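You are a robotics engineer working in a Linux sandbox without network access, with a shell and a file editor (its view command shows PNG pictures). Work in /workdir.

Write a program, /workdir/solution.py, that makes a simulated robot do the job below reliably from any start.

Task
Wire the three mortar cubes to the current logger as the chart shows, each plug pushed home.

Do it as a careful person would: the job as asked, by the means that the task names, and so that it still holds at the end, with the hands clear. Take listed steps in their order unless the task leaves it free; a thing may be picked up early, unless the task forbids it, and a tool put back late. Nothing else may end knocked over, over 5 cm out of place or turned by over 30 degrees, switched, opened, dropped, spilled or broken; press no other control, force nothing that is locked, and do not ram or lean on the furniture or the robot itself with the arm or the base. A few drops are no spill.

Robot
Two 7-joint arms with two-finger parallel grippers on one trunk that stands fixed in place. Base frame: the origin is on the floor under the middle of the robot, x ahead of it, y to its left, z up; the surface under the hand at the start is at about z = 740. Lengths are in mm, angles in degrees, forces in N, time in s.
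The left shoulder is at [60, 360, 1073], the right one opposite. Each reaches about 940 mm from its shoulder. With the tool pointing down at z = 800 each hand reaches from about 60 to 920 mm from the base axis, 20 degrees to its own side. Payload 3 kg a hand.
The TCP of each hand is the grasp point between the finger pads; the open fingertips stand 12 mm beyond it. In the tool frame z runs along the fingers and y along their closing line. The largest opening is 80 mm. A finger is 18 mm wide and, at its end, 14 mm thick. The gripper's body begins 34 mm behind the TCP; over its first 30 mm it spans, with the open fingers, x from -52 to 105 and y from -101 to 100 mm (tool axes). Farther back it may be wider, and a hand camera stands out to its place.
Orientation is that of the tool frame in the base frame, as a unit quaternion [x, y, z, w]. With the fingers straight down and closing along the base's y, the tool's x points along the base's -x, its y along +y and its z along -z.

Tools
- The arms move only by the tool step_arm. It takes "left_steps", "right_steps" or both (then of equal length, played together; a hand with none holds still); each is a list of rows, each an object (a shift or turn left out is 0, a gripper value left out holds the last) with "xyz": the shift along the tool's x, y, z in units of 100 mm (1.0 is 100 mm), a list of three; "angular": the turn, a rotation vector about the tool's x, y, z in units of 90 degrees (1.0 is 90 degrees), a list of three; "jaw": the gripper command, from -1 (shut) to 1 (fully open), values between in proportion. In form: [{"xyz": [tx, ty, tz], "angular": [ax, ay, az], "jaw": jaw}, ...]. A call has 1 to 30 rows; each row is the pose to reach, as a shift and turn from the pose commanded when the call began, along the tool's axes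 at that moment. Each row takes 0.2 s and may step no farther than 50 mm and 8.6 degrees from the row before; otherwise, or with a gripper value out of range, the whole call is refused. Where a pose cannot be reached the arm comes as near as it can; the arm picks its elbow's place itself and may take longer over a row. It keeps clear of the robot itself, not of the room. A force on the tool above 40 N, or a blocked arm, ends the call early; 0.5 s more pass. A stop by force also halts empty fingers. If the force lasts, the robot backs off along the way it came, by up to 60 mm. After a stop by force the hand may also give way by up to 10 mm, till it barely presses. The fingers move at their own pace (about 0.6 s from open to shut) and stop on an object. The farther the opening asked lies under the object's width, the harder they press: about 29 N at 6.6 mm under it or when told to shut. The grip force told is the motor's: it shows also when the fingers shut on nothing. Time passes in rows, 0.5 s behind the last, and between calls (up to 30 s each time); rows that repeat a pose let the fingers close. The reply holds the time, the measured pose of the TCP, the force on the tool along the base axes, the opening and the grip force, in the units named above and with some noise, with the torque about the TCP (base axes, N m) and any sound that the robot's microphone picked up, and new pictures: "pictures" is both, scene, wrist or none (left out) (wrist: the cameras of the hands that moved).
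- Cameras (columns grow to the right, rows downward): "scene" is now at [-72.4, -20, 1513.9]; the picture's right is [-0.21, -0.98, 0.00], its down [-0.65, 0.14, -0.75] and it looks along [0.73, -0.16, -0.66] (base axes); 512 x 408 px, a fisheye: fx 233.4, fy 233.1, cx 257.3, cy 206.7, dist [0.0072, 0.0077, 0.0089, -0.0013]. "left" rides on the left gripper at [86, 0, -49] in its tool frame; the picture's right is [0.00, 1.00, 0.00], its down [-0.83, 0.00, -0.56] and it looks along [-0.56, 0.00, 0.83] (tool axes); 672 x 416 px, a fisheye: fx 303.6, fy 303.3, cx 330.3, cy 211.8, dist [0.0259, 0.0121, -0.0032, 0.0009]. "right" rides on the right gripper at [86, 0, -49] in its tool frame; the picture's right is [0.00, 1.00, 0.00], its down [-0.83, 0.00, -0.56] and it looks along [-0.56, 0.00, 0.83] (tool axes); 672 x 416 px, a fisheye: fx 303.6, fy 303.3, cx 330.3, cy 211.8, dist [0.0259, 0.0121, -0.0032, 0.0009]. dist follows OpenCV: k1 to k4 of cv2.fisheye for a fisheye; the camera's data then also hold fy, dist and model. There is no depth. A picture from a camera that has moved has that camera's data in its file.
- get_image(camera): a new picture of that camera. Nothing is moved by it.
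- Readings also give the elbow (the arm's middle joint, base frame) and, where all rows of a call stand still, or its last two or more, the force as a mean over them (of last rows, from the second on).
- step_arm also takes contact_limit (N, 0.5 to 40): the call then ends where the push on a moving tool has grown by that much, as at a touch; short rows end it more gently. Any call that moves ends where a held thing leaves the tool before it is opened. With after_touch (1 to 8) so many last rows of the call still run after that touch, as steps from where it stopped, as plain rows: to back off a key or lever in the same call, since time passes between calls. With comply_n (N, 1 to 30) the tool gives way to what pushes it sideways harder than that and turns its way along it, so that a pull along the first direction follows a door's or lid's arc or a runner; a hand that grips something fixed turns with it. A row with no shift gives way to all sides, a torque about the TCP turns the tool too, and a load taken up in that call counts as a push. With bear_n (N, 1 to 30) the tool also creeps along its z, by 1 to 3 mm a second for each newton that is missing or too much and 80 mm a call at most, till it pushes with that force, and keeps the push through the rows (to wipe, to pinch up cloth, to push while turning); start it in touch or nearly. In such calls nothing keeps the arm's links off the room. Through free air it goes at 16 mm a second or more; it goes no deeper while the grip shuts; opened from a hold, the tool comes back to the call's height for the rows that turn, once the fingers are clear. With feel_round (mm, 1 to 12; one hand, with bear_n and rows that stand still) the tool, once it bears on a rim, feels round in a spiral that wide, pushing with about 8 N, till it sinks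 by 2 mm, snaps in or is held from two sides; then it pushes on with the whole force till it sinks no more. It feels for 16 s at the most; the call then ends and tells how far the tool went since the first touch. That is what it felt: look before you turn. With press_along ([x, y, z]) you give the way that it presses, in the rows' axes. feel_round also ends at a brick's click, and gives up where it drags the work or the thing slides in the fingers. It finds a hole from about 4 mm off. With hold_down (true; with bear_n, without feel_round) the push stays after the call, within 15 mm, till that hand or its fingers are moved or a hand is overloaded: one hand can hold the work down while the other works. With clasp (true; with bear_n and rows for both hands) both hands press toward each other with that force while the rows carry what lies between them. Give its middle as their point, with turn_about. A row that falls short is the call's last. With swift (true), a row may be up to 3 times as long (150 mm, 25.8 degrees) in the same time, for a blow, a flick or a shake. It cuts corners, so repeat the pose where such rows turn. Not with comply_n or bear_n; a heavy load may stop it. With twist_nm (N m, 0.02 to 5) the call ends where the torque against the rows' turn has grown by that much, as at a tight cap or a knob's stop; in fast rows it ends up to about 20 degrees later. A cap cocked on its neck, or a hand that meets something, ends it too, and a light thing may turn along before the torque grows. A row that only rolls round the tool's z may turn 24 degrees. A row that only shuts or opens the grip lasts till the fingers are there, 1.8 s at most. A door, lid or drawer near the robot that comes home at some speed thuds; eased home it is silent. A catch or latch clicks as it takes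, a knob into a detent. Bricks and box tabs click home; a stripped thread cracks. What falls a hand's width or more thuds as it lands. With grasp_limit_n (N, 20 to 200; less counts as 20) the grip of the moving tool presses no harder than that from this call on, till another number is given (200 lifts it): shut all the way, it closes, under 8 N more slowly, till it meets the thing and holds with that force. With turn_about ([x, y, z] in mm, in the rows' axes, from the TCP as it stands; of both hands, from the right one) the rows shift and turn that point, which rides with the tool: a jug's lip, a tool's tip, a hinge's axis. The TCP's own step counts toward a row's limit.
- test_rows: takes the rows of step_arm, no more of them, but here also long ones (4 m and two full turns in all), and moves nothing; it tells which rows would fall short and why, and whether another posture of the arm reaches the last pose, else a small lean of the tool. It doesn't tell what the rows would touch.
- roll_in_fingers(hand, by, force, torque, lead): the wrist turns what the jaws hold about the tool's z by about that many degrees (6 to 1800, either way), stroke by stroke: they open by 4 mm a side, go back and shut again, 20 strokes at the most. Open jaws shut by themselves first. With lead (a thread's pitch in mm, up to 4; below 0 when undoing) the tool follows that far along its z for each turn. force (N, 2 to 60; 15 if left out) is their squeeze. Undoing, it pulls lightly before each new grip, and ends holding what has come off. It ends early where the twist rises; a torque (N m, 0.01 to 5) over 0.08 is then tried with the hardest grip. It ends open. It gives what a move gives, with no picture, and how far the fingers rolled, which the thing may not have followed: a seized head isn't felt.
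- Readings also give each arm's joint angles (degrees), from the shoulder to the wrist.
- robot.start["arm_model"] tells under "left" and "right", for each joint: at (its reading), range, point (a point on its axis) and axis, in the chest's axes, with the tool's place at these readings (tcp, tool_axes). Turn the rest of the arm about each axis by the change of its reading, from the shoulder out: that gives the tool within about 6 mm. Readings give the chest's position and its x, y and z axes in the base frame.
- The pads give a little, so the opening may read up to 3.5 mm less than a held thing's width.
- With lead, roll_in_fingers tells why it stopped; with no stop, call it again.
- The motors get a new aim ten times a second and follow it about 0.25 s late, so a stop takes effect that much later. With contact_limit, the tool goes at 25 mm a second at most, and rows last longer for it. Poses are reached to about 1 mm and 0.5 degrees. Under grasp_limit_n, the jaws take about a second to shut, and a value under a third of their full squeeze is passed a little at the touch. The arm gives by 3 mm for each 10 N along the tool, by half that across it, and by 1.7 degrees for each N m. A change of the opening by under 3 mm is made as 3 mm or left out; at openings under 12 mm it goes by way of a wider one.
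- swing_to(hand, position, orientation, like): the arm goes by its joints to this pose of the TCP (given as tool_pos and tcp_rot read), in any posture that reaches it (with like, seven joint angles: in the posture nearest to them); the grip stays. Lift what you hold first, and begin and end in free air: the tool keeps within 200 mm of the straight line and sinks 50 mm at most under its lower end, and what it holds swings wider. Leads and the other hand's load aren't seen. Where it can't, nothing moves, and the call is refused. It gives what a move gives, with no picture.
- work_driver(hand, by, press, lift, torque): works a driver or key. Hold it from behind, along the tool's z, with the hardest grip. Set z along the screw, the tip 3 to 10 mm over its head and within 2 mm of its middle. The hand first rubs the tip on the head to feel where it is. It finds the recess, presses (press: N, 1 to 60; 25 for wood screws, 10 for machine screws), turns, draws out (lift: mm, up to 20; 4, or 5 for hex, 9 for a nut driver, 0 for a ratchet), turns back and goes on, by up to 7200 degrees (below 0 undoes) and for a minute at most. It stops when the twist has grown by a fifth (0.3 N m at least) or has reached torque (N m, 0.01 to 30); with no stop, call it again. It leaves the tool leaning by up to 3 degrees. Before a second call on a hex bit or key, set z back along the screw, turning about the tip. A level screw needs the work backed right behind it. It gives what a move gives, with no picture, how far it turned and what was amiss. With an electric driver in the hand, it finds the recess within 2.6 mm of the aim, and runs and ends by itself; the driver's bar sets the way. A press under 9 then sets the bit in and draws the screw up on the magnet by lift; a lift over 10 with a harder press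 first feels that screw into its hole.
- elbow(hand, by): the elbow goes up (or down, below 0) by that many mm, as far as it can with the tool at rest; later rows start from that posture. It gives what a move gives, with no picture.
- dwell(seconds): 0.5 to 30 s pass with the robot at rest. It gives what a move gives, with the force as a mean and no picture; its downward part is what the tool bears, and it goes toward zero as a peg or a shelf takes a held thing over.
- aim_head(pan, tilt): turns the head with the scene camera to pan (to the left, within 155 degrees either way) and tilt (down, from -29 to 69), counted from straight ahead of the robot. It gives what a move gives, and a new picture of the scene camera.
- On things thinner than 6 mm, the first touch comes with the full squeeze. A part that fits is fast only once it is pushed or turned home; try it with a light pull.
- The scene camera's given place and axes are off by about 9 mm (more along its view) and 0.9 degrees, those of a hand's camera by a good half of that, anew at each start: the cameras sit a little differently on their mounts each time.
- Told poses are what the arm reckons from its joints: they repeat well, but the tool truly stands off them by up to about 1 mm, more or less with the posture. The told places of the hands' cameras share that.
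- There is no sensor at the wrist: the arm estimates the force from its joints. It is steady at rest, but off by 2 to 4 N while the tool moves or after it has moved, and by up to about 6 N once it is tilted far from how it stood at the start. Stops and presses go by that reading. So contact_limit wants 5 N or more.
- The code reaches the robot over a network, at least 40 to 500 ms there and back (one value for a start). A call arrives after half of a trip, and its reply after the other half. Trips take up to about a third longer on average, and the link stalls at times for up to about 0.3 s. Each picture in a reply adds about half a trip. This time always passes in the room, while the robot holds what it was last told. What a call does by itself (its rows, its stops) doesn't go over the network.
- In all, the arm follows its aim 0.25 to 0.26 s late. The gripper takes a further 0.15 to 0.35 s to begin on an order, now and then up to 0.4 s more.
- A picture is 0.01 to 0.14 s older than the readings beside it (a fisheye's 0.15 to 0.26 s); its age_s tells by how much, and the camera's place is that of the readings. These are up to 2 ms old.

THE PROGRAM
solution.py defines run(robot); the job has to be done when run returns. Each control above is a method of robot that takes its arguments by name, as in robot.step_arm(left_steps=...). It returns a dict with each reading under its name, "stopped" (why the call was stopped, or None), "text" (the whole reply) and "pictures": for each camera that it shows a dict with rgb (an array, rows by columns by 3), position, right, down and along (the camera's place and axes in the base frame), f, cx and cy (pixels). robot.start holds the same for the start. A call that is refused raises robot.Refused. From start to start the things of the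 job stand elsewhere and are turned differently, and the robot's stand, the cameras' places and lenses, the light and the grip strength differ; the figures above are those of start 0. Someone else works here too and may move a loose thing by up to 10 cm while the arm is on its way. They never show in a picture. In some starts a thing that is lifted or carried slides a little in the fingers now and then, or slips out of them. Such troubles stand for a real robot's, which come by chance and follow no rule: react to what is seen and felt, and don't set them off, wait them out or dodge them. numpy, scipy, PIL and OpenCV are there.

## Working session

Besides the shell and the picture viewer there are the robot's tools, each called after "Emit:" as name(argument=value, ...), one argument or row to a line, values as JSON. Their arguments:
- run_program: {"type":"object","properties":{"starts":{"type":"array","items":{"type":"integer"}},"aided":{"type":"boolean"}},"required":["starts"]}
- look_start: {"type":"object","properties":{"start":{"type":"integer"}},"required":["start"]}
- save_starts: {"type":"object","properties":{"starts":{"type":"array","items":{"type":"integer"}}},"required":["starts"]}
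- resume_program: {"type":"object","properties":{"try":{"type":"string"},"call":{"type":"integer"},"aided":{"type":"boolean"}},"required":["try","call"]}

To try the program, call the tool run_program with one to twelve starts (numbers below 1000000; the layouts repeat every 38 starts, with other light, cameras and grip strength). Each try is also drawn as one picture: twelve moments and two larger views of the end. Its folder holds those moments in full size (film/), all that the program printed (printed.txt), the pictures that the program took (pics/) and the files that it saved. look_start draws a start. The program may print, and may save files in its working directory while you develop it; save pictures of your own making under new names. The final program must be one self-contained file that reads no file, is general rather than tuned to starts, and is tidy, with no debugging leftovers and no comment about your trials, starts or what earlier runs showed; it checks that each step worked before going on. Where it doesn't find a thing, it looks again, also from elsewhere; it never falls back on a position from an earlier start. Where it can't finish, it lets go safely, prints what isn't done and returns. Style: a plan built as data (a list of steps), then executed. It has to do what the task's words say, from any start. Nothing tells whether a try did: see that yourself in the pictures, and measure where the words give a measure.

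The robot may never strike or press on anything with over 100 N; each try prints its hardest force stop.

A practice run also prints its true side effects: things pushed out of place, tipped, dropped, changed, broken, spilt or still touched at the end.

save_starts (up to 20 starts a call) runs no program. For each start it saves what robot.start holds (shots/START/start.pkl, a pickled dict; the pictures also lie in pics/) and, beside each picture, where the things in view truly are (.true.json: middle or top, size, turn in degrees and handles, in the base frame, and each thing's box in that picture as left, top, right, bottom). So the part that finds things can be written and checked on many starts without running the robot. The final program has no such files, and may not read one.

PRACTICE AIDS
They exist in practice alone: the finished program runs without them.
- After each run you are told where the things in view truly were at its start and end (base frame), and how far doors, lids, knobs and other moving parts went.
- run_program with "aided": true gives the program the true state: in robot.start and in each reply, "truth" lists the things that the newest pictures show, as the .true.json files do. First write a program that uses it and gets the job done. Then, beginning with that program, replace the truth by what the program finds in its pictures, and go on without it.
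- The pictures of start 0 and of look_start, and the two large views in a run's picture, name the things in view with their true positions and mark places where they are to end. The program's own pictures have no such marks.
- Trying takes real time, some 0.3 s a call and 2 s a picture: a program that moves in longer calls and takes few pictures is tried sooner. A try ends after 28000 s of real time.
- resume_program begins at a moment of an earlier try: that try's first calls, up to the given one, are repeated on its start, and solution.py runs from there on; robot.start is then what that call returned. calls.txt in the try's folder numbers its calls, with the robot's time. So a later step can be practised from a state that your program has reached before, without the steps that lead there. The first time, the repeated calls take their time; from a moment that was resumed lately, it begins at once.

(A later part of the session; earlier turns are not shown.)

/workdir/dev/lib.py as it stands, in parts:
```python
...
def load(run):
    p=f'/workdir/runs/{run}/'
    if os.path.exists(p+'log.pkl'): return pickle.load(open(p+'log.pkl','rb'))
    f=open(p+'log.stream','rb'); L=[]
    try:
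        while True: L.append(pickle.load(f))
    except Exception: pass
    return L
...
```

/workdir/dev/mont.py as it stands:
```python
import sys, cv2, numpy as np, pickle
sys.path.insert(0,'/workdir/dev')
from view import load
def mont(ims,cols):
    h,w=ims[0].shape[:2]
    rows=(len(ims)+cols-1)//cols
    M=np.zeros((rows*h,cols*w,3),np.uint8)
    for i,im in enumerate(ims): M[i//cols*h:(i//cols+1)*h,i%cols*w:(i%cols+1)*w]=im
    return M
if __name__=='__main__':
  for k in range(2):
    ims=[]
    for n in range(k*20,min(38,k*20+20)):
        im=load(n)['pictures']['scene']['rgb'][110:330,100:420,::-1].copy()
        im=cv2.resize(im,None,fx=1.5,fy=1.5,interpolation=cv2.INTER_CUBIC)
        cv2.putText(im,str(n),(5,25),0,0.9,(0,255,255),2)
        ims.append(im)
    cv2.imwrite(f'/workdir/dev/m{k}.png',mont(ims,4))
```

View /workdir/runs/031_start168/film.png

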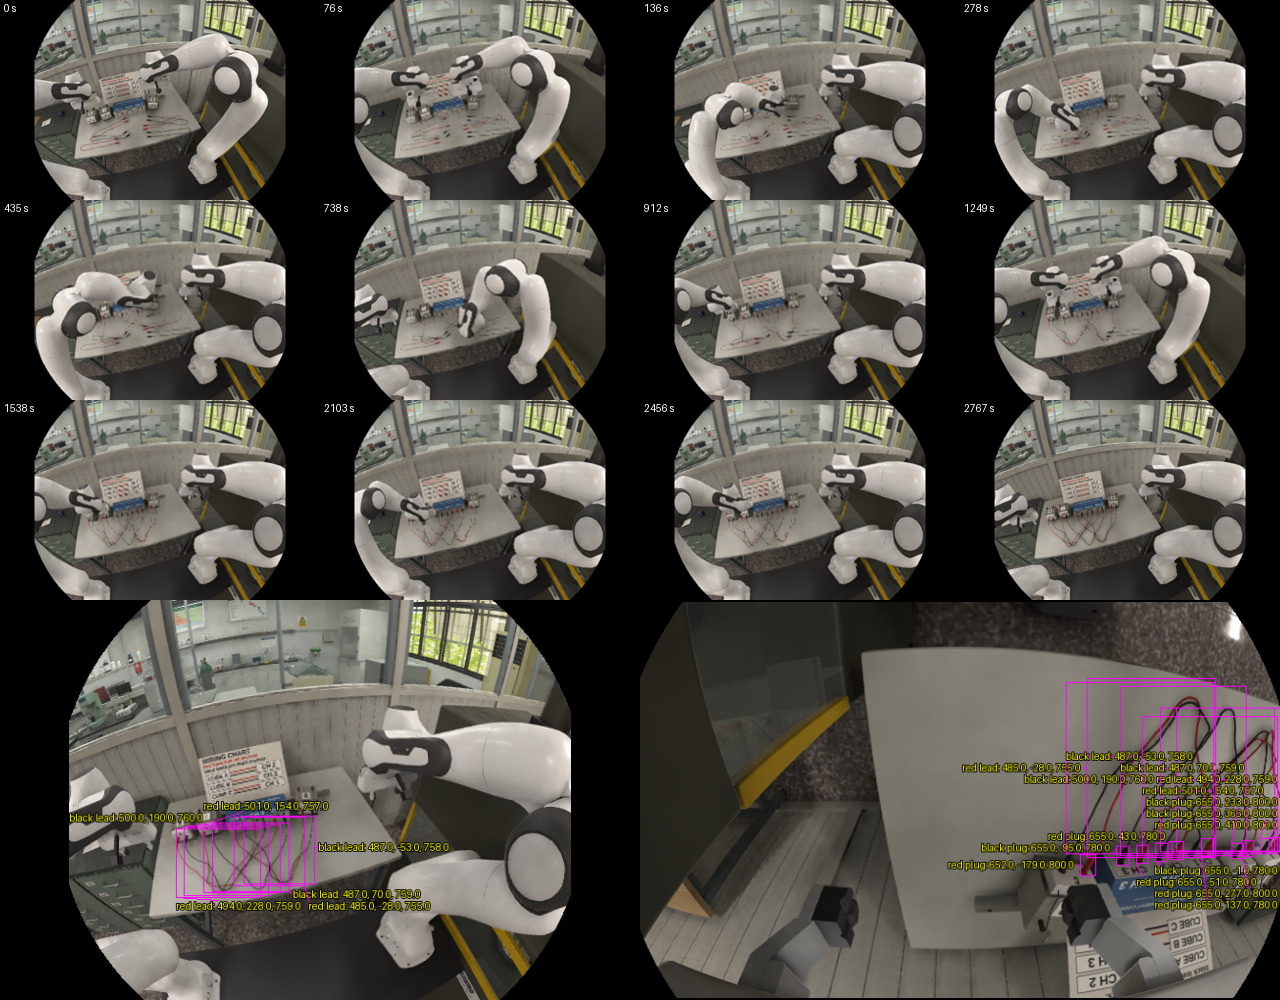

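```bash
cd /workdir/dev; python3 sum.py 031_start168 031_start194 031_start199 031_start161 031_start156 031_start173 | cut -c1-260; grep -n "out of reach" -B14 -A8 ../runs/031_start168/notes.txt | cut -c1-220 | head -80; for s in 161 199 156 168 173 194; do stat -c '%y %n' ../runs/031_start$s/solution.py ../runs/031_start$s/notes.txt ../runs/031_start$s/film.png | cut -c12-19,36-; done
```

```text
== 031_start168
40s c14 r5>L4 (586,65,-74) rake/l 0.04.
76s c29 r5>L4 (535,57,-92) plug/l 0.0 h0/-0 F15 S3!
161s c57 r4>B0 (631,63,-102) cable/l 1.35 lay
219s c76 r4>B0 (576,160,-48) rake/l 0.04
253s c90 r4>B0 (542,141,-71) plug/l 0.0 h0/-0 F20! S23 r
336s c119 b6>L1 (544,-124,64) plug/r 0.0 h-6/2 F13 S9!
420s c147 b7>C1 (590,-136,104) rake/l 0.06
463s c164 b7>C1 (506,-138,131) plug/r 0.0 h-6/3 F20! S20 r
547s c192 r0>C0 (491,-71,65) move/r 0.63 lay
609s c212 r0>C0 (471,-8,66) plug/r 0.0 h0/0 F5 r S14! r
718s c252 r1>L0 (454,-58,68) plug/r 0.46.. h4/-0 F10 S12!
808s c282 b8>A1 (473,83,-40) plug/l 0.05 h-4/2 F15 S30 r S3 L! r
922s c322 b9>L3 (440,67,-60) plug/l 0.0 h-3/1 F12 S3 L!
1006s c351 r3>A0 (504,89,-42) plug/l 0.54... <a cable was caught>
1057s c373 r3>A0 (507,94,-34) plug/l 0.42 h0/2 F14 r S6 L! r
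1170s c409 r2>L2 (391,154,-46) plug/l 0.5 h2/-1 F13 S6!
1252s c437 b10>L5 (424,-97,80) plug/r 0.42 h0/0 F14 S2 L!
1331s c466 b11>B1 (388,-71,82) cable/r 0.12 lay
1387s c486 b11>B1 (458,-56,72) plug/r 0.0 h-6/2 F7 S8 <a place was out of reach> r S2 L L r r S2 L L r r S2 L L r r S2 L L r r S2 L L r r S2 L L r r S2 L L r r S2 L L r r S2 L L r r S2 L L r r S2 L L r r S2 L L r r S2 L L r r S2 L L r r S2 L L r r S2 L L r r S
== 031_start194
49s c19 r1>A0 (511,205,-40) plug/l 0.0 h-2/0 F13 S25 r S2 L! r
162s c58 r0>L2 (505,180,-103) plug/l 0.35 h3/-2 F18! S1
242s c84 b11>B1 (456,39,43) plug/l 0.05 h-10/8 <a plug has turned in the fingers> lay
322s c109 b11>B1 (643,97,-2) plug/l 0.53 h-2/-1 F50 r S17 L! r
427s c144 b10>L5 (486,-33,-18) plug/r 0.0 h-2/0 F13 S6!
516s c175 r2>L4 (687,132,-68) rake/l 0.08
552s c189 r2>L4 (608,121,-92) move/r 0.67 lay... <a cable was caught>
626s c214 r2>L4 (605,120,-94) plug/l 0.43 touch0.4 w13.7 <a plug could not be taken>
681s c230 r2>L4 (606,119,-96) plug/l 0.43 touch0.4 w13.7 <a plug could not be taken>
737s c246 r2>L4 (610,122,-96) plug/l 0.58... <a cable was caught>
801s c268 r2>L4 (613,119,-96) plug/l 0.56... <a cable was caught>
870s c290 r2>L4 (624,116,-90) cable/l 3.34 lay..
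929s c311 r2>L4 (645,110,-31) plug/l 0.48.... <a cable was caught>
990s c334 r2>L4 (649,104,-31) plug/l 0.51 h4/-2 F12 S8!
1068s c362 r3>B0 (735,134,-111) cable/l 1.35 lay. r
1134s c384 r3>B0 (695,233,-38) plug/l 0.03. h-2/-0 F18! S4 r
1208s c411 b6>L1 (673,-41,74) rake/l 0.06..
1255s c430 b6>L1 (590,-35,98) cable/r 1.17 lay
1312s c449 b6>L1 (567,-136,58) plug/l 0.0 h-2/0 F14 S7!
1404s c480 b7>C1 (716,-55,82) rake/r 0.58
1442s c494 b7>C1 (647,-86,22) plug/r 0.72 h-2/-1 F14 S2 L!
1531s c526 r4>C0 (633,42,113) rake/l 0.09.
1577s c544 r4>C0 (588,40,90) plug/r 0.52 h-4/3 F8 S3 L!
1664s c574 r5>L0 (572,-17,93) plug/l 0.07. h-36/26 <a plug has turned in the fingers> lay
1744s c600 r5>L0 (672,148,7) plug/l 0.0 h3/-2 F6 r S6 L! r
1870s c644 b9>L3 (534,98,-113) cable/l 0.0 lay.
1931s c665 b9>L3 (494,122,-108) plug/l 0.0. h12/-6 F7 r <a plug has come out of its socket>
2017s c694 b9>L3 (703,-3,-14) plug/l 0.0 h2/-1 F12 S3 L!
2114s c729 b8>A1 (587,87,-90) plug/l 1.19... <a cable was caught>
2176s c754 b8>A1 (584,92,-90) <a plug was not where it had been seen>
2196s c763 b8>A1 (584,92,-90) UNSEEN seek cable/l 0.68 lay... <a cable was caught>
2257s c787 b8>A1 (584,139,89) UNSEEN seek cable/l 0.0 lay... <a cable was caught> r
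2333s c815 b8>A1 (628,-83,-32) UNSEEN seek <a plug lies where it cannot be taken> r
2368s c827 b8>A1 (752,-13,-86) UNSEEN seek cable/l 0.31 <a cable could not be pinched> r
2417s c847 b8>A1 (616,-96,-67) UNSEEN seek cable/l 0.74 lay.. r <the logger had been moved> r
2499s c878 b8>A1 (631,-78,-32) UNSEEN seek cable/l 0.55 lay. r
2578s c907 b8>A1 (582,-77,-18) UNSEEN seek cable/l 0.74 lay... <a cable was caught>
2636s c930 b8>A1 (576,114,100) UNSEEN seek cable/r 0.12 <a cable could not be pinched>
2690s c951 b8>A1 (666,-233,-59) UNSEEN seek cable/l 0.06 lay
2761s c976 b8>A1 (537,-73,-21) UNSEEN seek move/l 2.95 lay
2823s c998 b8>A1 (507,86,-26) plug/l 0.0 h-4/3 F13 S5 L! r r r r
== 031_start199
33s c16 b10>L1 (404,-8,46) plug/l 0.08 h-3/1 F15 S3 L!
111s c45 b11>C1 (426,-46,24) plug/r 0.0 h-3/0 F17 S28 r S2 L! r
209s c84 r3>L4 (634,82,-77) rake/l 0.04
240s c98 r3>L4 (563,85,-113) plug/l 0.39 h0/-0 F14 S5!
313s c126 r2>B0 (678,85,-108) cable/l 9.13 <a cable could not be pinched>
348s c142 r2>B0 (678,85,-108) cable/l 8.47 <a cable could not be pinched>
388s c158 r2>B0 (678,85,-108) cable/l 8.85 lay
440s c177 r2>B0 (680,85,-113) cable/l 5.1 lay... <a cable was caught>
501s c199 r2>B0 (628,146,-128) rake/l 0.11..
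534s c215 r2>B0 (567,150,-151) move/l 0.0 lay
589s c236 r2>B0 (522,49,-152) plug/l 0.0 h2/-1 F40 S4 L! r
670s c266 b9>B1 (599,-59,124) rake/l 0.51
706s c283 b9>B1 (592,-52,110) plug/l 0.36 h-2/0 F16 S6!
786s c315 b8>L5 (642,-25,136) rake/l 0.06
827s c333 b8>L5 (565,-28,147) cable/l 0.62 lay
887s c355 b8>L5 (546,-2,-178) cable/l 0.43 <a cable could not be pinched>
920s c371 b8>L5 (546,-2,-178) move/l 0.75 lay
972s c392 b8>L5 (600,48,174) move/l 0.0 lay
1028s c415 b8>L5 (594,18,178) move/l 0.0 lay
1086s c438 b8>L5 (590,-63,158) move/l 0.0 lay
1142s c461 b8>L5 (567,10,170) plug/r 0.0 h-2/0 F13 S10!
1218s c491 b6>A1 (501,90,-46) plug/l 0.36 h-2/1 F8 S6 L L!
1295s c522 b7>L3 (478,163,-121) plug/l 2.83... <a cable was caught>
1372s c546 b7>L3 (480,146,-149) plug/l 1.63 h-9/7 <a plug has turned in the fingers> lay
1450s c574 b7>L3 (610,-84,-10) cable/r 0.0 lay
1506s c597 b7>L3 (604,-134,-43) plug/l 0.0 h-3/1 F12 S7!
1585s c630 r4>C0 (524,-82,68) plug/r 0.62 touch8.0 w22.6 <a plug could not be taken>
1614s c644 r4>C0 (523,-82,62) cable/r 0.0 lay
1665s c664 r4>C0 (546,-28,63) plug/r 0.0 h9/-5 F17 S3 L!
1741s c693 r5>L0 (475,-68,71) plug/r 0.57 h-3/-0 F15 S2 L L!
1817s c723 r0>A0 (474,116,-125) plug/l 0.32 h2/-1 F17!
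1886s c745 r1>L2 (409,141,-114) plug/l 0.0 h-2/0 F17! r r S4 L r r r S6 L r r r S6 L r r r S9 L r r r r r
== 031_start161
35s c16 b10>L1 (404,-9,46) plug/l 0.08 h-6/4 F14 S3 L!
118s c45 b11>C1 (425,-46,26) plug/r 0.0 h-6/3 F21! S25 r
201s c74 r2>L4 (635,83,-78) rake/l 0.04
232s c88 r2>L4 (562,84,-110) plug/l 0.34 h2/0 F10 S3 L!
311s c117 r3>B0 (679,86,-108) cable/l 9.43 <a cable could not be pinched>
345s c133 r3>B0 (678,86,-108) cable/l 9.33 <a cable could not be pinched>
378s c149 r3>B0 (679,86,-108) cable/l 9.52 <a cable could not be pinched>
414s c165 r3>B0 (679,86,-110) cable/l 10.98 lay
468s c184 r3>B0 (680,85,-112) cable/l 5.28 lay
528s c203 r3>B0 (601,34,15) plug/l 0.58 h0/-0 F19 S23 r S6 L! r
627s c244 b8>B1 (598,-59,125) plug/l 0.03 h-3/2 F12 S2 L!
714s c277 b9>L5 (638,-29,160) move/l 0.0 lay
772s c300 b9>L5 (578,-66,149) plug/r 0.44 touch0.3 w12.2 <a plug could not be taken>
826s c316 b9>L5 (580,-74,131) plug/r 0.47 touch0.4 w11.8 <a plug could not be taken>
880s c332 b9>L5 (580,-72,132) rake/l 0.09
919s c349 b9>L5 (561,-75,136) plug/r 0.5... <a cable was caught> r <the logger had been moved>
998s c378 b9>L5 (557,-60,158) plug/r 0.54 touch3.6 w11.8 <a plug could not be taken>
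1037s c394 b9>L5 (560,-79,129) plug/r 0.96 h12/-3 F24 r S33! r
1137s c431 b7>A1 (519,103,-35) plug/l 0.34 h-3/2 F14 S1 L!
1215s c461 b6>L3 (486,145,-107) cable/l 2.58 lay
1268s c480 b6>L3 (484,145,-80) cable/l 0.74 lay
1318s c499 b6>L3 (496,126,7) plug/l 0.91 h-2/0 F18! S0
1397s c529 r1>C0 (520,-82,71) plug/r 0.05 h0/0 F14 S6 L! r
1472s c559 r0>L0 (494,-69,59) plug/r 0.56 h2/-0 F13 S5 L L!
1555s c591 r4>A0 (435,100,-156) plug/l 0.0 h-3/2 F12 S2 L!
1643s c623 r5>L2 (383,149,-145) plug/l 0.36 h-2/1 F12 S7! r r r r
== 031_start156
38s c16 r2>A0 (512,205,-40) plug/l 0.0 h-2/-1 F18 S26! r
122s c45 r3>L2 (506,180,-102) plug/l 0.0 h0/-0 F16! S2
204s c71 b10>B1 (457,38,40) plug/l 0.05 h-4/2 F12 r S55 r r S3 L! r
331s c117 b11>L5 (477,-48,-28) plug/r 0.0 h-2/1 F17!
410s c142 r0>L4 (688,132,-68) rake/l 0.09
444s c156 r0>L4 (647,123,-74) plug/l 0.05. h0/-0 F16 S4!
543s c185 r1>B0 (737,131,-116) cable/l 1.42 lay.. r
610s c208 r1>B0 (682,229,-44) plug/l 0.01 h0/0 F16!
677s c230 b6>L1 (674,-42,74) rake/l 0.04.
720s c248 b6>L1 (595,-36,95) move/l 1.21 lay
789s c271 b6>L1 (540,-83,118) plug/r 0.0.. h-3/1 F9 S4 L!
882s c304 b7>C1 (716,-53,96) cable/r 0.98 lay..
940s c325 b7>C1 (703,-162,50) rake/r 0.56
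974s c339 b7>C1 (663,-160,65) plug/r 0.05 h-6/3 F12 S6!
1046s c367 r4>C0 (637,36,116) rake/l 0.61
1089s c384 r4>C0 (617,37,90) rake/l 0.54.
1130s c402 r4>C0 (590,34,102) cable/r 2.22 lay.
1186s c422 r4>C0 (591,-64,94) move/r 0.19 lay
1248s c442 r4>C0 (538,27,94) plug/r 0.46. h0/1 F6 r S5 L! r
1350s c478 r5>L0 (608,-83,96) rake/l 0.09
1382s c492 r5>L0 (581,-82,93) plug/l 0.41 h2/-0 F10 S7!
1468s c520 b9>L3 (577,94,-79) cable/l 3.72 <a cable could not be pinched>
1510s c536 b9>L3 (578,94,-76) cable/l 4.45 <a cable could not be pinched>
1551s c552 b9>L3 (581,94,-75) move/r 5.07 lay.... <a cable was caught>
1620s c578 b9>L3 (590,93,-74) cable/l 1.66 lay
1683s c600 b9>L3 (590,93,-73) UNSEEN seek cable/l 0.86 lay.
1742s c620 b9>L3 (509,280,-60) plug/l 0.49. h0/0 F16!
1816s c643 b8>A1 (605,135,-54) plug/l 0.73 h2/-0 F12 S4 L! r r r r
== 031_start173
38s c14 r4>A0 (406,145,-36) plug/l 0.01 h-2/1 F15 S9 L r S7! r
155s c53 r5>L2 (404,121,-113) plug/l 0.0 h-3/2 F12 S4 L!
242s c82 b6>L1 (582,-110,94) rake/l 0.04
285s c99 b6>L1 (526,-117,112) plug/r 0.62 h-3/2 F12 S3 L L!
377s c130 b7>C1 (625,-104,104) cable/r 0.98 lay
438s c149 b7>C1 (584,-178,-153) <a plug was not where it had been seen>
452s c155 b7>C1 (644,-140,-58) rake/l 0.44
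497s c172 b7>C1 (596,-140,-54) rake/l 0.04
539s c189 b7>C1 (550,-149,-82) plug/r 0.0 h-3/2 F16! S23 r
625s c216 r2>L4 (554,103,-66) plug/l 0.0 h-2/1 F17!
700s c238 r3>B0 (604,112,-125) rake/l 0.06
737s c252 r3>B0 (514,102,-158) plug/l 0.03 h-4/-0 F24 S8 L! r
831s c285 r1>C0 (493,-84,107) plug/r 0.03 h-36/26 <a plug has turned in the fingers> lay
911s c311 r1>C0 (562,-112,4) plug/r 0.0 h-4/2 F18!
977s c333 r0>L0 (437,-74,94) cable/r 0.43 lay
1034s c352 r0>L0 (475,-124,124) plug/r 0.54 h2/-0 F12 S6!
1120s c380 b8>A1 (497,50,-72) plug/l 0.0 h-6/3 F17!
1198s c402 b9>L3 (459,39,-69) plug/l 0.09 h-6/3 F12 S2 L!
1282s c431 b10>L5 (428,-56,64) plug/r 0.49 h0/0 F13 S1 L!
1365s c460 b11>B1 (390,-46,70) plug/r 0.0 h-4/2 F18! S0 r r r r
193- inspect 0.84 off [0.  0.3 0. ] 1.0
194- choice cable right cost 1.42 trouble 0.12 tilt 4.0 yaw 83 along -46
195- draw out 46 touch 0.4 width 1.9
196- lay down [455.4 -58.2 745.5] 83 0.78
197-plug black 11 [457.6 -55.5] 72 seen True -> cube B 1 t 1386.7 call 486
198- inspect 0.83 off [-0.2  0.4  0. ] 0.0
199- choice plug right cost 0.13 trouble 0.0 tilt 10.0 yaw 72 along -4
200- hover 0.93 [-0.6  1.7  0. ] 1.0
201- touch 0.4 rise 0.0 opening 22.0 width 10.0
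202- lined up {1} [1.2 0.8 0. ] 7.7 w 10.0 F [ 4.6 -1.6 -1.7] side False
203- held -6.0 2.5 call 499
204- feel 4 [7.6 0.1 1.5] 0.2 None [5.4, 1.2, 0.3] [ 2.5 -1.9 -0.4] 10.0 : it sank and bears  call 501
205-  wiggle [-0.1  0.  -0.3] [ 3.5 -1.9  4.9]
206- shove width 1.2 went [ 8.4  5.1 -0.3] of 55 snap False backed True call 507
207:SETBACK a place was out of reach call 508
208-  label cube B 0.78 0.7 was 7.7
209- refound cube B [660.4 254.8 800. ] 0.7 moved [ 3.5 15.9  0. ] looks 1 set()
210-  check cube B 0 [-0.6] 0.78 1 home True call 516
211-  check cube B 1 [0.] 0.76 1 home False call 516
212- shove width 2.0 went [ 2.6  0.2 -0.3] of 165 snap False backed True call 521
213-  latch [ 7.4  0.7 -0. ] [ 0.5 -2.  -0.1] [-28.1  -0.4   0.7] snap False None
214-  latch [7.5 0.7 1.1] [ 0.4 -3.6 -2.4] [-28.9   0.6   0.3] snap False None
215-  label cube B 0.8 -0.3 was 0.7
02:34:15 ../runs/031_start161/solution.py
03:39:15 ../runs/031_start161/notes.txt
00:00:00 ../runs/031_start161/film.png
02:34:31 ../runs/031_start199/solution.py
03:59:52 ../runs/031_start199/notes.txt
00:00:00 ../runs/031_start199/film.png
02:34:15 ../runs/031_start156/solution.py
03:48:46 ../runs/031_start156/notes.txt
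00:00:00 ../runs/031_start156/film.png
02:34:08 ../runs/031_start168/solution.py
04:13:25 ../runs/031_start168/notes.txt
00:00:00 ../runs/031_start168/film.png
02:34:38 ../runs/031_start173/solution.py
03:27:30 ../runs/031_start173/notes.txt
00:00:00 ../runs/031_start173/film.png
02:34:15 ../runs/031_start194/solution.py
04:25:19 ../runs/031_start194/notes.txt
00:00:00 ../runs/031_start194/film.png
```

```bash
cd /workdir/dev; python3 - <<'EOF'
from lib import *
L=load('031_start168')
for c in range(505,511):
    n,kw,r=L[c-1]; print(c,n,{k:v for k,v in kw.items() if 'steps' not in k},'heard',r.get('heard'),'stopped',r.get('stopped'), r['right_tool_pos'], r['right_contact_force'])
    if c==508: print(r['text'][:1200])
EOF
tail -75 ../runs/031_start199/notes.txt | cut -c1-170; sed -n '/call 729/,$p' ../runs/031_start194/notes.txt | cut -c1-170 | head -150
```

```text
505 step_arm {'pictures': 'none', 'contact_limit': 12.0} heard None stopped None [606.2, 210.5, 806.0] [4.0, -2.0, -0.3]
506 step_arm {'pictures': 'none'} heard None stopped None [605.9, 209.7, 806.1] [3.8, -1.8, -0.8]
507 step_arm {'pictures': 'none', 'contact_limit': 22.0} heard None stopped stopped in row 13 (right hand): the force on the tool changed by as much as was asked; the commanded pose now lies on the row's line, as far along as the tool got [613.5, 215.9, 805.8] [0.5, -2.5, 0.3]
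508 step_arm {'pictures': 'none', 'bear_n': 29.0, 'press_along': [-0.9871386893956288, -0.006779304094200167, 0.15972241212265373], 'comply_n': 1.0} heard snap stopped None [621.5, 231.7, 805.7] [-30.3, -4.7, 2.3]
t: 1459.2
left_tool_pos: [388.9, 400.2, 1060.1]
left_tcp_rot: [0.001, 1.0, 0.0, 0.002]
left_contact_force: [-0.3, 0.9, 0.0]
left_mean force: [-0.59, 1.25, -0.07]
left_ft_torque: [-0.02, 0.01, 0.03]
left_gripper_width: 80.1
left_grip_force: 0.1
left_joint angles: [-6.4, -39.1, -0.5, 156.5, -0.4, 62.4, -6.7]
left_elbow: [-73.9, 345.9, 1370.2]
right_tool_pos: [621.5, 231.7, 805.7]
right_tcp_rot: [-0.073, 0.996, -0.015, 0.056]
right_contact_force: [-30.3, -4.7, 2.3]
right_mean force: [-22.36, -1.65, 1.02]
right_ft_torque: [0.28, 0.43, -0.02]
right_gripper_width: 1.4
right_grip_force: 34.9
right_joint angles: [47.0, 79.0, 2.2, 29.9, -8.4, 67.8, 41.9]
right_elbow: [279.8, -120.1, 1052.0]
right hand out of reach, approached as far as the arm can: row 11 (row 11: the arm is stretched; short by 0.0 mm and 0.0 degrees)
right joints allow a turn about the tool's z of: [80.0, -240.0]
chest position: [-0.8, -0.1, 1073.1]
chest axes: [[1.0, 0.0, 0.0009], [0.0, 1.0, 0.0001], [-0.0009, -0.0001, 1.0]]
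head pan, tilt: [-18.3, 41.6]
heard: snap
stops so far: 2, the hardest at 40 N
509 step_arm {'pictures': 'none'} heard None stopped None [621.5, 231.5, 805.9] [-28.4, -2.1, -0.4]
510 step_arm {'pictures': 'none'} heard None stopped None [620.0, 232.4, 806.4] [4.0, -1.3, -1.7]
 shove width 1.8 went [ 4.3 -1.6 -3.8] of 45 snap False backed True call 776
  latch [12.3 -2.4 -4.7] [ 0.3 -3.3 -1.8] [-27.5   0.3   0.9] snap False None
 refound the logger [709.5 -24.9 780. ] -0.3 moved [-0.7 -0.2  0. ] looks 1 {1, 2, 3, 4, 5}
 refound the logger [709.1 -24.9 780. ] -0.3 moved [-0.4 -0.   0. ] looks 1 {1, 2, 3, 4, 5}
  check the logger 2 [0.] 0.79 1 home True call 785
  check the logger 4 [0.] 0.78 1 home True call 785
  check the logger 0 [12.3] 0.77 1 home True call 785
  check the logger 3 [-0.3] 0.86 1 home True call 785
  check the logger 5 [0.3] 0.9 1 home True call 785
  check the logger 1 [-0.] 0.66 1 home True call 785
 refound the logger [709.3 -25.  780. ] -0.4 moved [ 0.3 -0.1  0. ] looks 1 {1, 2, 3, 4, 5}
  check the logger 2 [-0.] 0.8 1 home True call 786
  check the logger 4 [-0.] 0.77 1 home True call 786
  check the logger 0 [13.] 0.76 1 home False call 786
  check the logger 3 [-0.] 0.87 1 home True call 786
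  check the logger 5 [-0.] 0.91 1 home True call 786
  check the logger 1 [-0.] 0.65 1 home True call 786
 shove width 2.3 went [ 6.6 -1.9 -3.2] of 45 snap False backed True call 794
  latch [11.9 -2.7 -2.6] [-0.3 -2.3  1.3] [-28.7  -0.3   0.5] snap False None
 refound the logger [708.7 -24.5 780. ] -0.3 moved [-0.8  0.6  0. ] looks 1 {1, 2, 3, 4, 5}
 refound the logger [709.2 -25.  780. ] -0.1 moved [ 0.5 -0.5  0. ] looks 1 {1, 2, 3, 4, 5}
  check the logger 2 [-0.] 0.75 1 home True call 803
  check the logger 4 [-0.] 0.77 1 home True call 803
  check the logger 0 [12.3] 0.72 1 home True call 803
  check the logger 3 [0.] 0.85 1 home True call 803
  check the logger 5 [-0.] 0.91 1 home True call 803
  check the logger 1 [-0.] 0.68 1 home True call 803
 refound the logger [709. -25. 780.] -0.2 moved [-0.2 -0.1  0. ] looks 1 {1, 2, 3, 4, 5}
  check the logger 2 [-0.3] 0.79 1 home True call 804
  check the logger 4 [0.] 0.77 1 home True call 804
  check the logger 0 [12.6] 0.7 1 home False call 804
  check the logger 3 [0.] 0.85 1 home True call 804
  check the logger 5 [-0.] 0.9 1 home True call 804
  check the logger 1 [-0.3] 0.67 1 home True call 804
 shove width 1.8 went [ 6.3 -0.9 -2.2] of 45 snap False backed True call 812
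  latch [11.9 -1.5 -1.7] [-0.3 -1.9  1.5] [-29.5   0.    0.6] snap False None
 refound the logger [707.8 -24.9 780. ] -0.2 moved [-1.2  0.1  0. ] looks 1 {1, 2, 3, 4, 5}
 refound the logger [709.3 -24.3 780. ] -0.4 moved [1.5 0.6 0. ] looks 1 {1, 2, 3, 4, 5}
  check the logger 2 [0.] 0.78 1 home True call 821
  check the logger 4 [-0.] 0.77 1 home True call 821
  check the logger 0 [13.] 0.71 1 home True call 821
  check the logger 3 [-0.] 0.84 1 home True call 821
  check the logger 5 [-0.3] 0.9 1 home True call 821
  check the logger 1 [0.3] 0.66 1 home True call 821
 refound the logger [708.5 -24.6 780. ] -0.6 moved [-0.8 -0.3  0. ] looks 1 {1, 2, 3, 4, 5}
  check the logger 2 [-0.] 0.76 1 home True call 822
  check the logger 4 [-0.3] 0.77 1 home True call 822
  check the logger 0 [13.9] 0.67 1 home False call 822
  check the logger 3 [0.] 0.89 1 home True call 822
  check the logger 5 [-0.6] 0.91 1 home True call 822
  check the logger 1 [0.3] 0.69 1 home True call 822
 shove width 2.2 went [ 9.  -0.3 -2. ] of 45 snap False backed True call 830
  latch [16.   0.9 -1.1] [-1.7 -5.2 -2.7] [-28.2   0.8   2.7] snap False None
 refound the logger [697.3 -27.6 780. ] -0.2 moved [-13.7  -2.9   0. ] looks 1 {0, 1, 2, 3, 4, 5}
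 refound the logger [697.5 -27.9 780. ] -0.2 moved [ 0.2 -0.3  0. ] looks 1 {0, 1, 2, 3, 4, 5}
  check the logger 2 [-0.3] 0.75 1 home True call 839
  check the logger 4 [-0.3] 0.76 1 home True call 839
  check the logger 0 [0.3] 0.68 1 home True call 839
  check the logger 3 [-0.3] 0.85 1 home True call 839
  check the logger 5 [0.3] 0.9 1 home True call 839
  check the logger 1 [-0.] 0.6 1 home True call 839
  label cube A 0.72 -0.1 was -0.1
 refound cube A [711.9 325.6 800. ] -0.1 moved [ 0.5 -0.   0. ] looks 1 set()
  check cube A 0 [0.6] 0.79 1 home True call 843
  check cube A 1 [1.2] 0.72 1 home True call 843
  label cube B 0.68 19.0 was 0.0
 refound cube B [702.6 159.9 800. ] 19.0 moved [ -8.4 -38.2   0. ] looks 1 set()
  check cube B 0 [1.7] 0.81 1 home True call 844
  check cube B 1 [3.2] 0.49 1 home True call 844
  label cube C 0.84 -0.2 was 2.8
 refound cube C [ 708.7 -255.1  800. ] -0.2 moved [0.9 4.5 0. ] looks 1 set()
  check cube C 0 [-0.] 0.78 1 home True call 848
  check cube C 1 [-0.6] 0.7 1 home True call 848
end t 2142.0
maxrss MB 567
plug black 8 [586.6  87.1] -90 seen True -> cube A 1 t 2114.1 call 729
 inspect 0.52 off [ 1.3 -0.   0. ] 0.0
 choice plug left cost 1.34 trouble 1.19 tilt 10.0 yaw -91 along -4
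 hover 0.69 [-2.1 -1.   0. ] 0.5
 touch 0.4 rise 3.8 opening 22.0 width 10.0
 backing out
  tug [588.7 118.7 762.1] [ 0.6 -3.5 -2.1] to [587.2 129.1 762.9] call 738
  tug [589.2 122.3 763.5] [ 0.7 -5.2 -1.6] to [587.2 129.1 762.9] call 739
  tug [587.9 123.  762.9] [ 1.4 -4.7 -0.4] to [587.2 129.1 762.9] call 740
SETBACK a cable was caught call 746
plug black 8 [584.  92.] -90 seen True -> cube A 1 t 2175.6 call 754
 inspect -0.2 off [-0.7 -0.3  0. ] 0.0
SETBACK a plug was not where it had been seen call 756
plug black 8 [584.  92.] -90 seen False -> cube A 1 t 2196.0 call 763
 sought [584.5 139.2 745.5] 89 -0.57 call 765
 choice cable left cost 1.92 trouble 0.68 tilt 4.0 yaw 40 along -98
 draw out 118 touch 0.5 width 1.9
 lay down [618.1 -20.3 745.5] 40 1.53
  tug [564.5  41.9 835.7] [ 1.8 -0.9 -3.5] to [562.6  40.5 885. ] call 772
  tug [564.7  42.7 839.8] [ 4.2  0.9 -3.6] to [562.6  40.5 885. ] call 773
  tug [564.8  42.3 842.6] [ 5.6  0.3 -2.8] to [562.6  40.5 885. ] call 774
SETBACK a cable was caught call 779
plug black 8 [584.5 139.2] 89 seen False -> cube A 1 t 2257.3 call 787
 sought [628.1 -82.9 745.5] -32 -0.74 call 789
 choice cable left cost 2.04 trouble 0.0 tilt 4.0 yaw -32 along -33
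 draw out 30 touch 2.9 width 1.5
 lay down [618.1 -40.3 745.5] -32 0.46
  tug [600.2 -66.2 842.8] [ 2.2 -4.1 -1.8] to [598.8 -66.4 885. ] call 796
  tug [599.8 -66.7 848.1] [ 2.4 -2.2 -3.1] to [598.8 -66.4 885. ] call 797
  tug [600.  -66.6 852.4] [ 0.9 -1.8 -1.5] to [598.8 -66.4 885. ] call 798
SETBACK a cable was caught call 805
 not shown the logger
 refound the logger [756.8  20.4 780. ] -0.7 moved [-4.6  0.7  0. ] looks 1 {0, 1, 2, 3, 4, 5}
plug black 8 [628.1 -82.9] -32 seen False -> cube A 1 t 2332.9 call 815
 sought [751.5 -12.9 745.5] -86 -1.48 call 819
SETBACK a plug lies where it cannot be taken call 819
 not shown the logger
 refound the logger [757.   21.7 780. ] -0.7 moved [0.2 1.3 0. ] looks 1 {0, 1, 2, 3, 4, 5}
plug black 8 [751.5 -12.9] -86 seen False -> cube A 1 t 2367.6 call 827
 sought [616.  -95.7 745.5] -67 -1.39 call 828
 choice cable left cost 3.16 trouble 0.31 tilt 4.0 yaw -47 along -70
 draw out 70 touch 0.6 width 0.0
SETBACK a cable could not be pinched call 837
 not shown the logger
 refound the logger [756.1  20.4 780. ] -0.5 moved [-1.  -1.3  0. ] looks 1 {0, 1, 2, 3, 4, 5}
plug black 8 [616.  -95.7] -67 seen False -> cube A 1 t 2417.3 call 847
 sought [631.4 -77.7 745.5] -32 -0.87 call 848
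 choice cable left cost 3.98 trouble 0.74 tilt 4.0 yaw -41 along -119
 draw out 126 touch 0.7 width 1.9
 lay down [618.1 -39.6 745.5] -40 0.49
  tug [541.    0.2 843.3] [ 2.8 -1.2 -3.3] to [540.4   0.9 885. ] call 855
  tug [541.4   0.7 847.2] [ 3.5 -2.3 -4.3] to [540.4   0.9 885. ] call 856
 not shown the logger
 refound the logger [733.8  44.2 780. ] -11.1 moved [-22.3  23.8   0. ] looks 1 {0, 1, 2, 3, 4, 5}
SETBACK the logger had been moved call 869
 not shown the logger
 refound the logger [733.4  43.9 780. ] -11.0 moved [-0.4 -0.3  0. ] looks 1 {0, 1, 2, 3, 4, 5}
plug black 8 [631.4 -77.7] -32 seen False -> cube A 1 t 2499.1 call 878
 sought [581.5 -76.7 745.5] -18 -1.03 call 882
 choice cable left cost 4.21 trouble 0.55 tilt 4.0 yaw -47 along -91
 draw out 102 touch 0.7 width 2.2
 lay down [ 558.1 -136.1  745.5] -47 0.34
  tug [498.7 -33.9 883.8] [-2.1  0.1 -3.2] to [499.1 -34.3 885. ] call 891
 not shown the logger
 refound the logger [732.9  44.  780. ] -11.2 moved [-0.5  0.1  0. ] looks 1 {0, 1, 2, 3, 4, 5}
plug black 8 [581.5 -76.7] -18 seen False -> cube A 1 t 2578.1 call 907
 sought [575.6 113.6 745.5] 100 0.23 call 908
 choice cable left cost 4.78 trouble 0.74 tilt 4.0 yaw -35 along -67
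 draw out 126 touch 0.4 width 1.9
 lay down [598.1 -36.  745.5] -35 0.22
  tug [515.   33.5 835.9] [ 1.7 -1.3 -3.1] to [513.6  34.8 885. ] call 915
  tug [515.1  33.5 842.6] [ 1.5 -2.2 -2.4] to [513.6  34.8 885. ] call 916
  tug [514.9  33.9 848.3] [ 0.6 -2.6 -3.1] to [513.6  34.8 885. ] call 917
SETBACK a cable was caught call 922
plug black 8 [575.6 113.6] 100 seen False -> cube A 1 t 2636.3 call 930
 sought [ 666.2 -232.9  745.5] -59 -0.92 call 932
 choice cable right cost 4.99 trouble 0.12 tilt 4.0 yaw -59 along -41
 draw out 46 touch 3.8 width 0.0
SETBACK a cable could not be pinched call 943
plug black 8 [ 666.2 -232.9] -59 seen False -> cube A 1 t 2689.9 call 951
 sought [536.9 -72.9 745.5] -21 -0.83 call 953
 choice cable left cost 5.71 trouble 0.06 tilt 4.0 yaw -41 along -36
 draw out 38 touch 0.7 width 2.6
 lay down [ 538.1 -116.   745.5] -41 0.48
plug black 8 [536.9 -72.9] -21 seen False -> cube A 1 t 2760.6 call 976
 sought [575.4 112.2 745.5] 107 0.32 call 978
 choice move left cost 4.75 trouble 2.95 tilt 10.0 yaw -43 along -10
 hover 0.6 [ 4.9 -1.5  0. ] -1.0
  jaws stopped stopped in row 13 (left hand): the held thing left the tool; the commanded pose is now the measured one 10.4
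 touch 3.6 rise 3.8 opening 32.0 width 10.0
 backing out
 lay down [518.1  84.  745.5] 107 1.41
plug black 8 [507.1  86.4] -26 seen True -> cube A 1 t 2823.2 call 998
 inspect 0.94 off [0.3 0.  0. ] 1.0
 choice plug left cost 0.08 trouble 0.0 tilt 10.0 yaw -24 along -4
 hover 0.74 [-2.7 -0.3  0. ] 0.5
 touch 0.6 rise 0.0 opening 22.0 width 10.4
 backing out
 lined up {1} [ 0.1 -0.8  0. ] -0.9 w 10.4 F [-3.1 -0.5 -1.3] side False
 held -4.5 3.0 call 1012
 feel 4 [13.5 -1.5 -2.5] 1.7 None [11.3, -1.7, 0.1] [-0.3  0.8 -1.4] 10.4  it sank and bears a call 1014
  wiggle [-0.1  0.  -0.2] [-1.6  0.9  5.2]
 shove width 1.9 went [ 5.7 -0.7 -1.2] of 90 snap False backed True call 1020
  latch [10.9 -0.6 -1.3] [-0.5 -3.3 -0.3] [-32.    0.7   0.7] snap True None
 slid 0.6 home True clean True
 refound the logger [732.1  47.1 780. ] -12.1 moved [-0.7  3.2  0. ] looks 1 {0, 1, 2, 3, 4, 5}
  check the logger 2 [-0.3] 0.86 1 home True call 1025
  check the logger 4 [-0.] 0.85 1 home True call 1025
  check the logger 0 [-0.] 0.76 1 home True call 1025
  check the logger 1 [0.3] 0.86 1 home True call 1025
  check the logger 3 [-0.5] 0.91 1 home True call 1025
  check the logger 5 [0.3] 0.85 1 home True call 1025
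  label cube A 0.75 0.1 was -0.9
 refound cube A [762.3 362.5 800. ] 0.1 moved [ 2. -2.  0.] looks 1 set()
  check cube A 0 [1.1] 0.8 1 home True call 1026
  check cube A 1 [1.4] 0.7 1 home True call 1026
  label cube B 0.73 8.6 was 7.6
 refound cube B [756.6 244.9 800. ] 8.6 moved [-0.4 -0.5  0. ] looks 1 set()
  check cube B 0 [0.6] 0.81 1 home True call 1027
  check cube B 1 [1.2] 0.71 1 home True call 1027
  label cube C 0.8 0.3 was 0.3
 refound cube C [ 761.  -214.6  800. ] 0.3 moved [-0.5 -0.   0. ] looks 1 set()
  check cube C 0 [0.] 0.82 1 home True call 1031
  check cube C 1 [0.] 0.69 1 home True call 1031
end t 2933.6
maxrss MB 640
```

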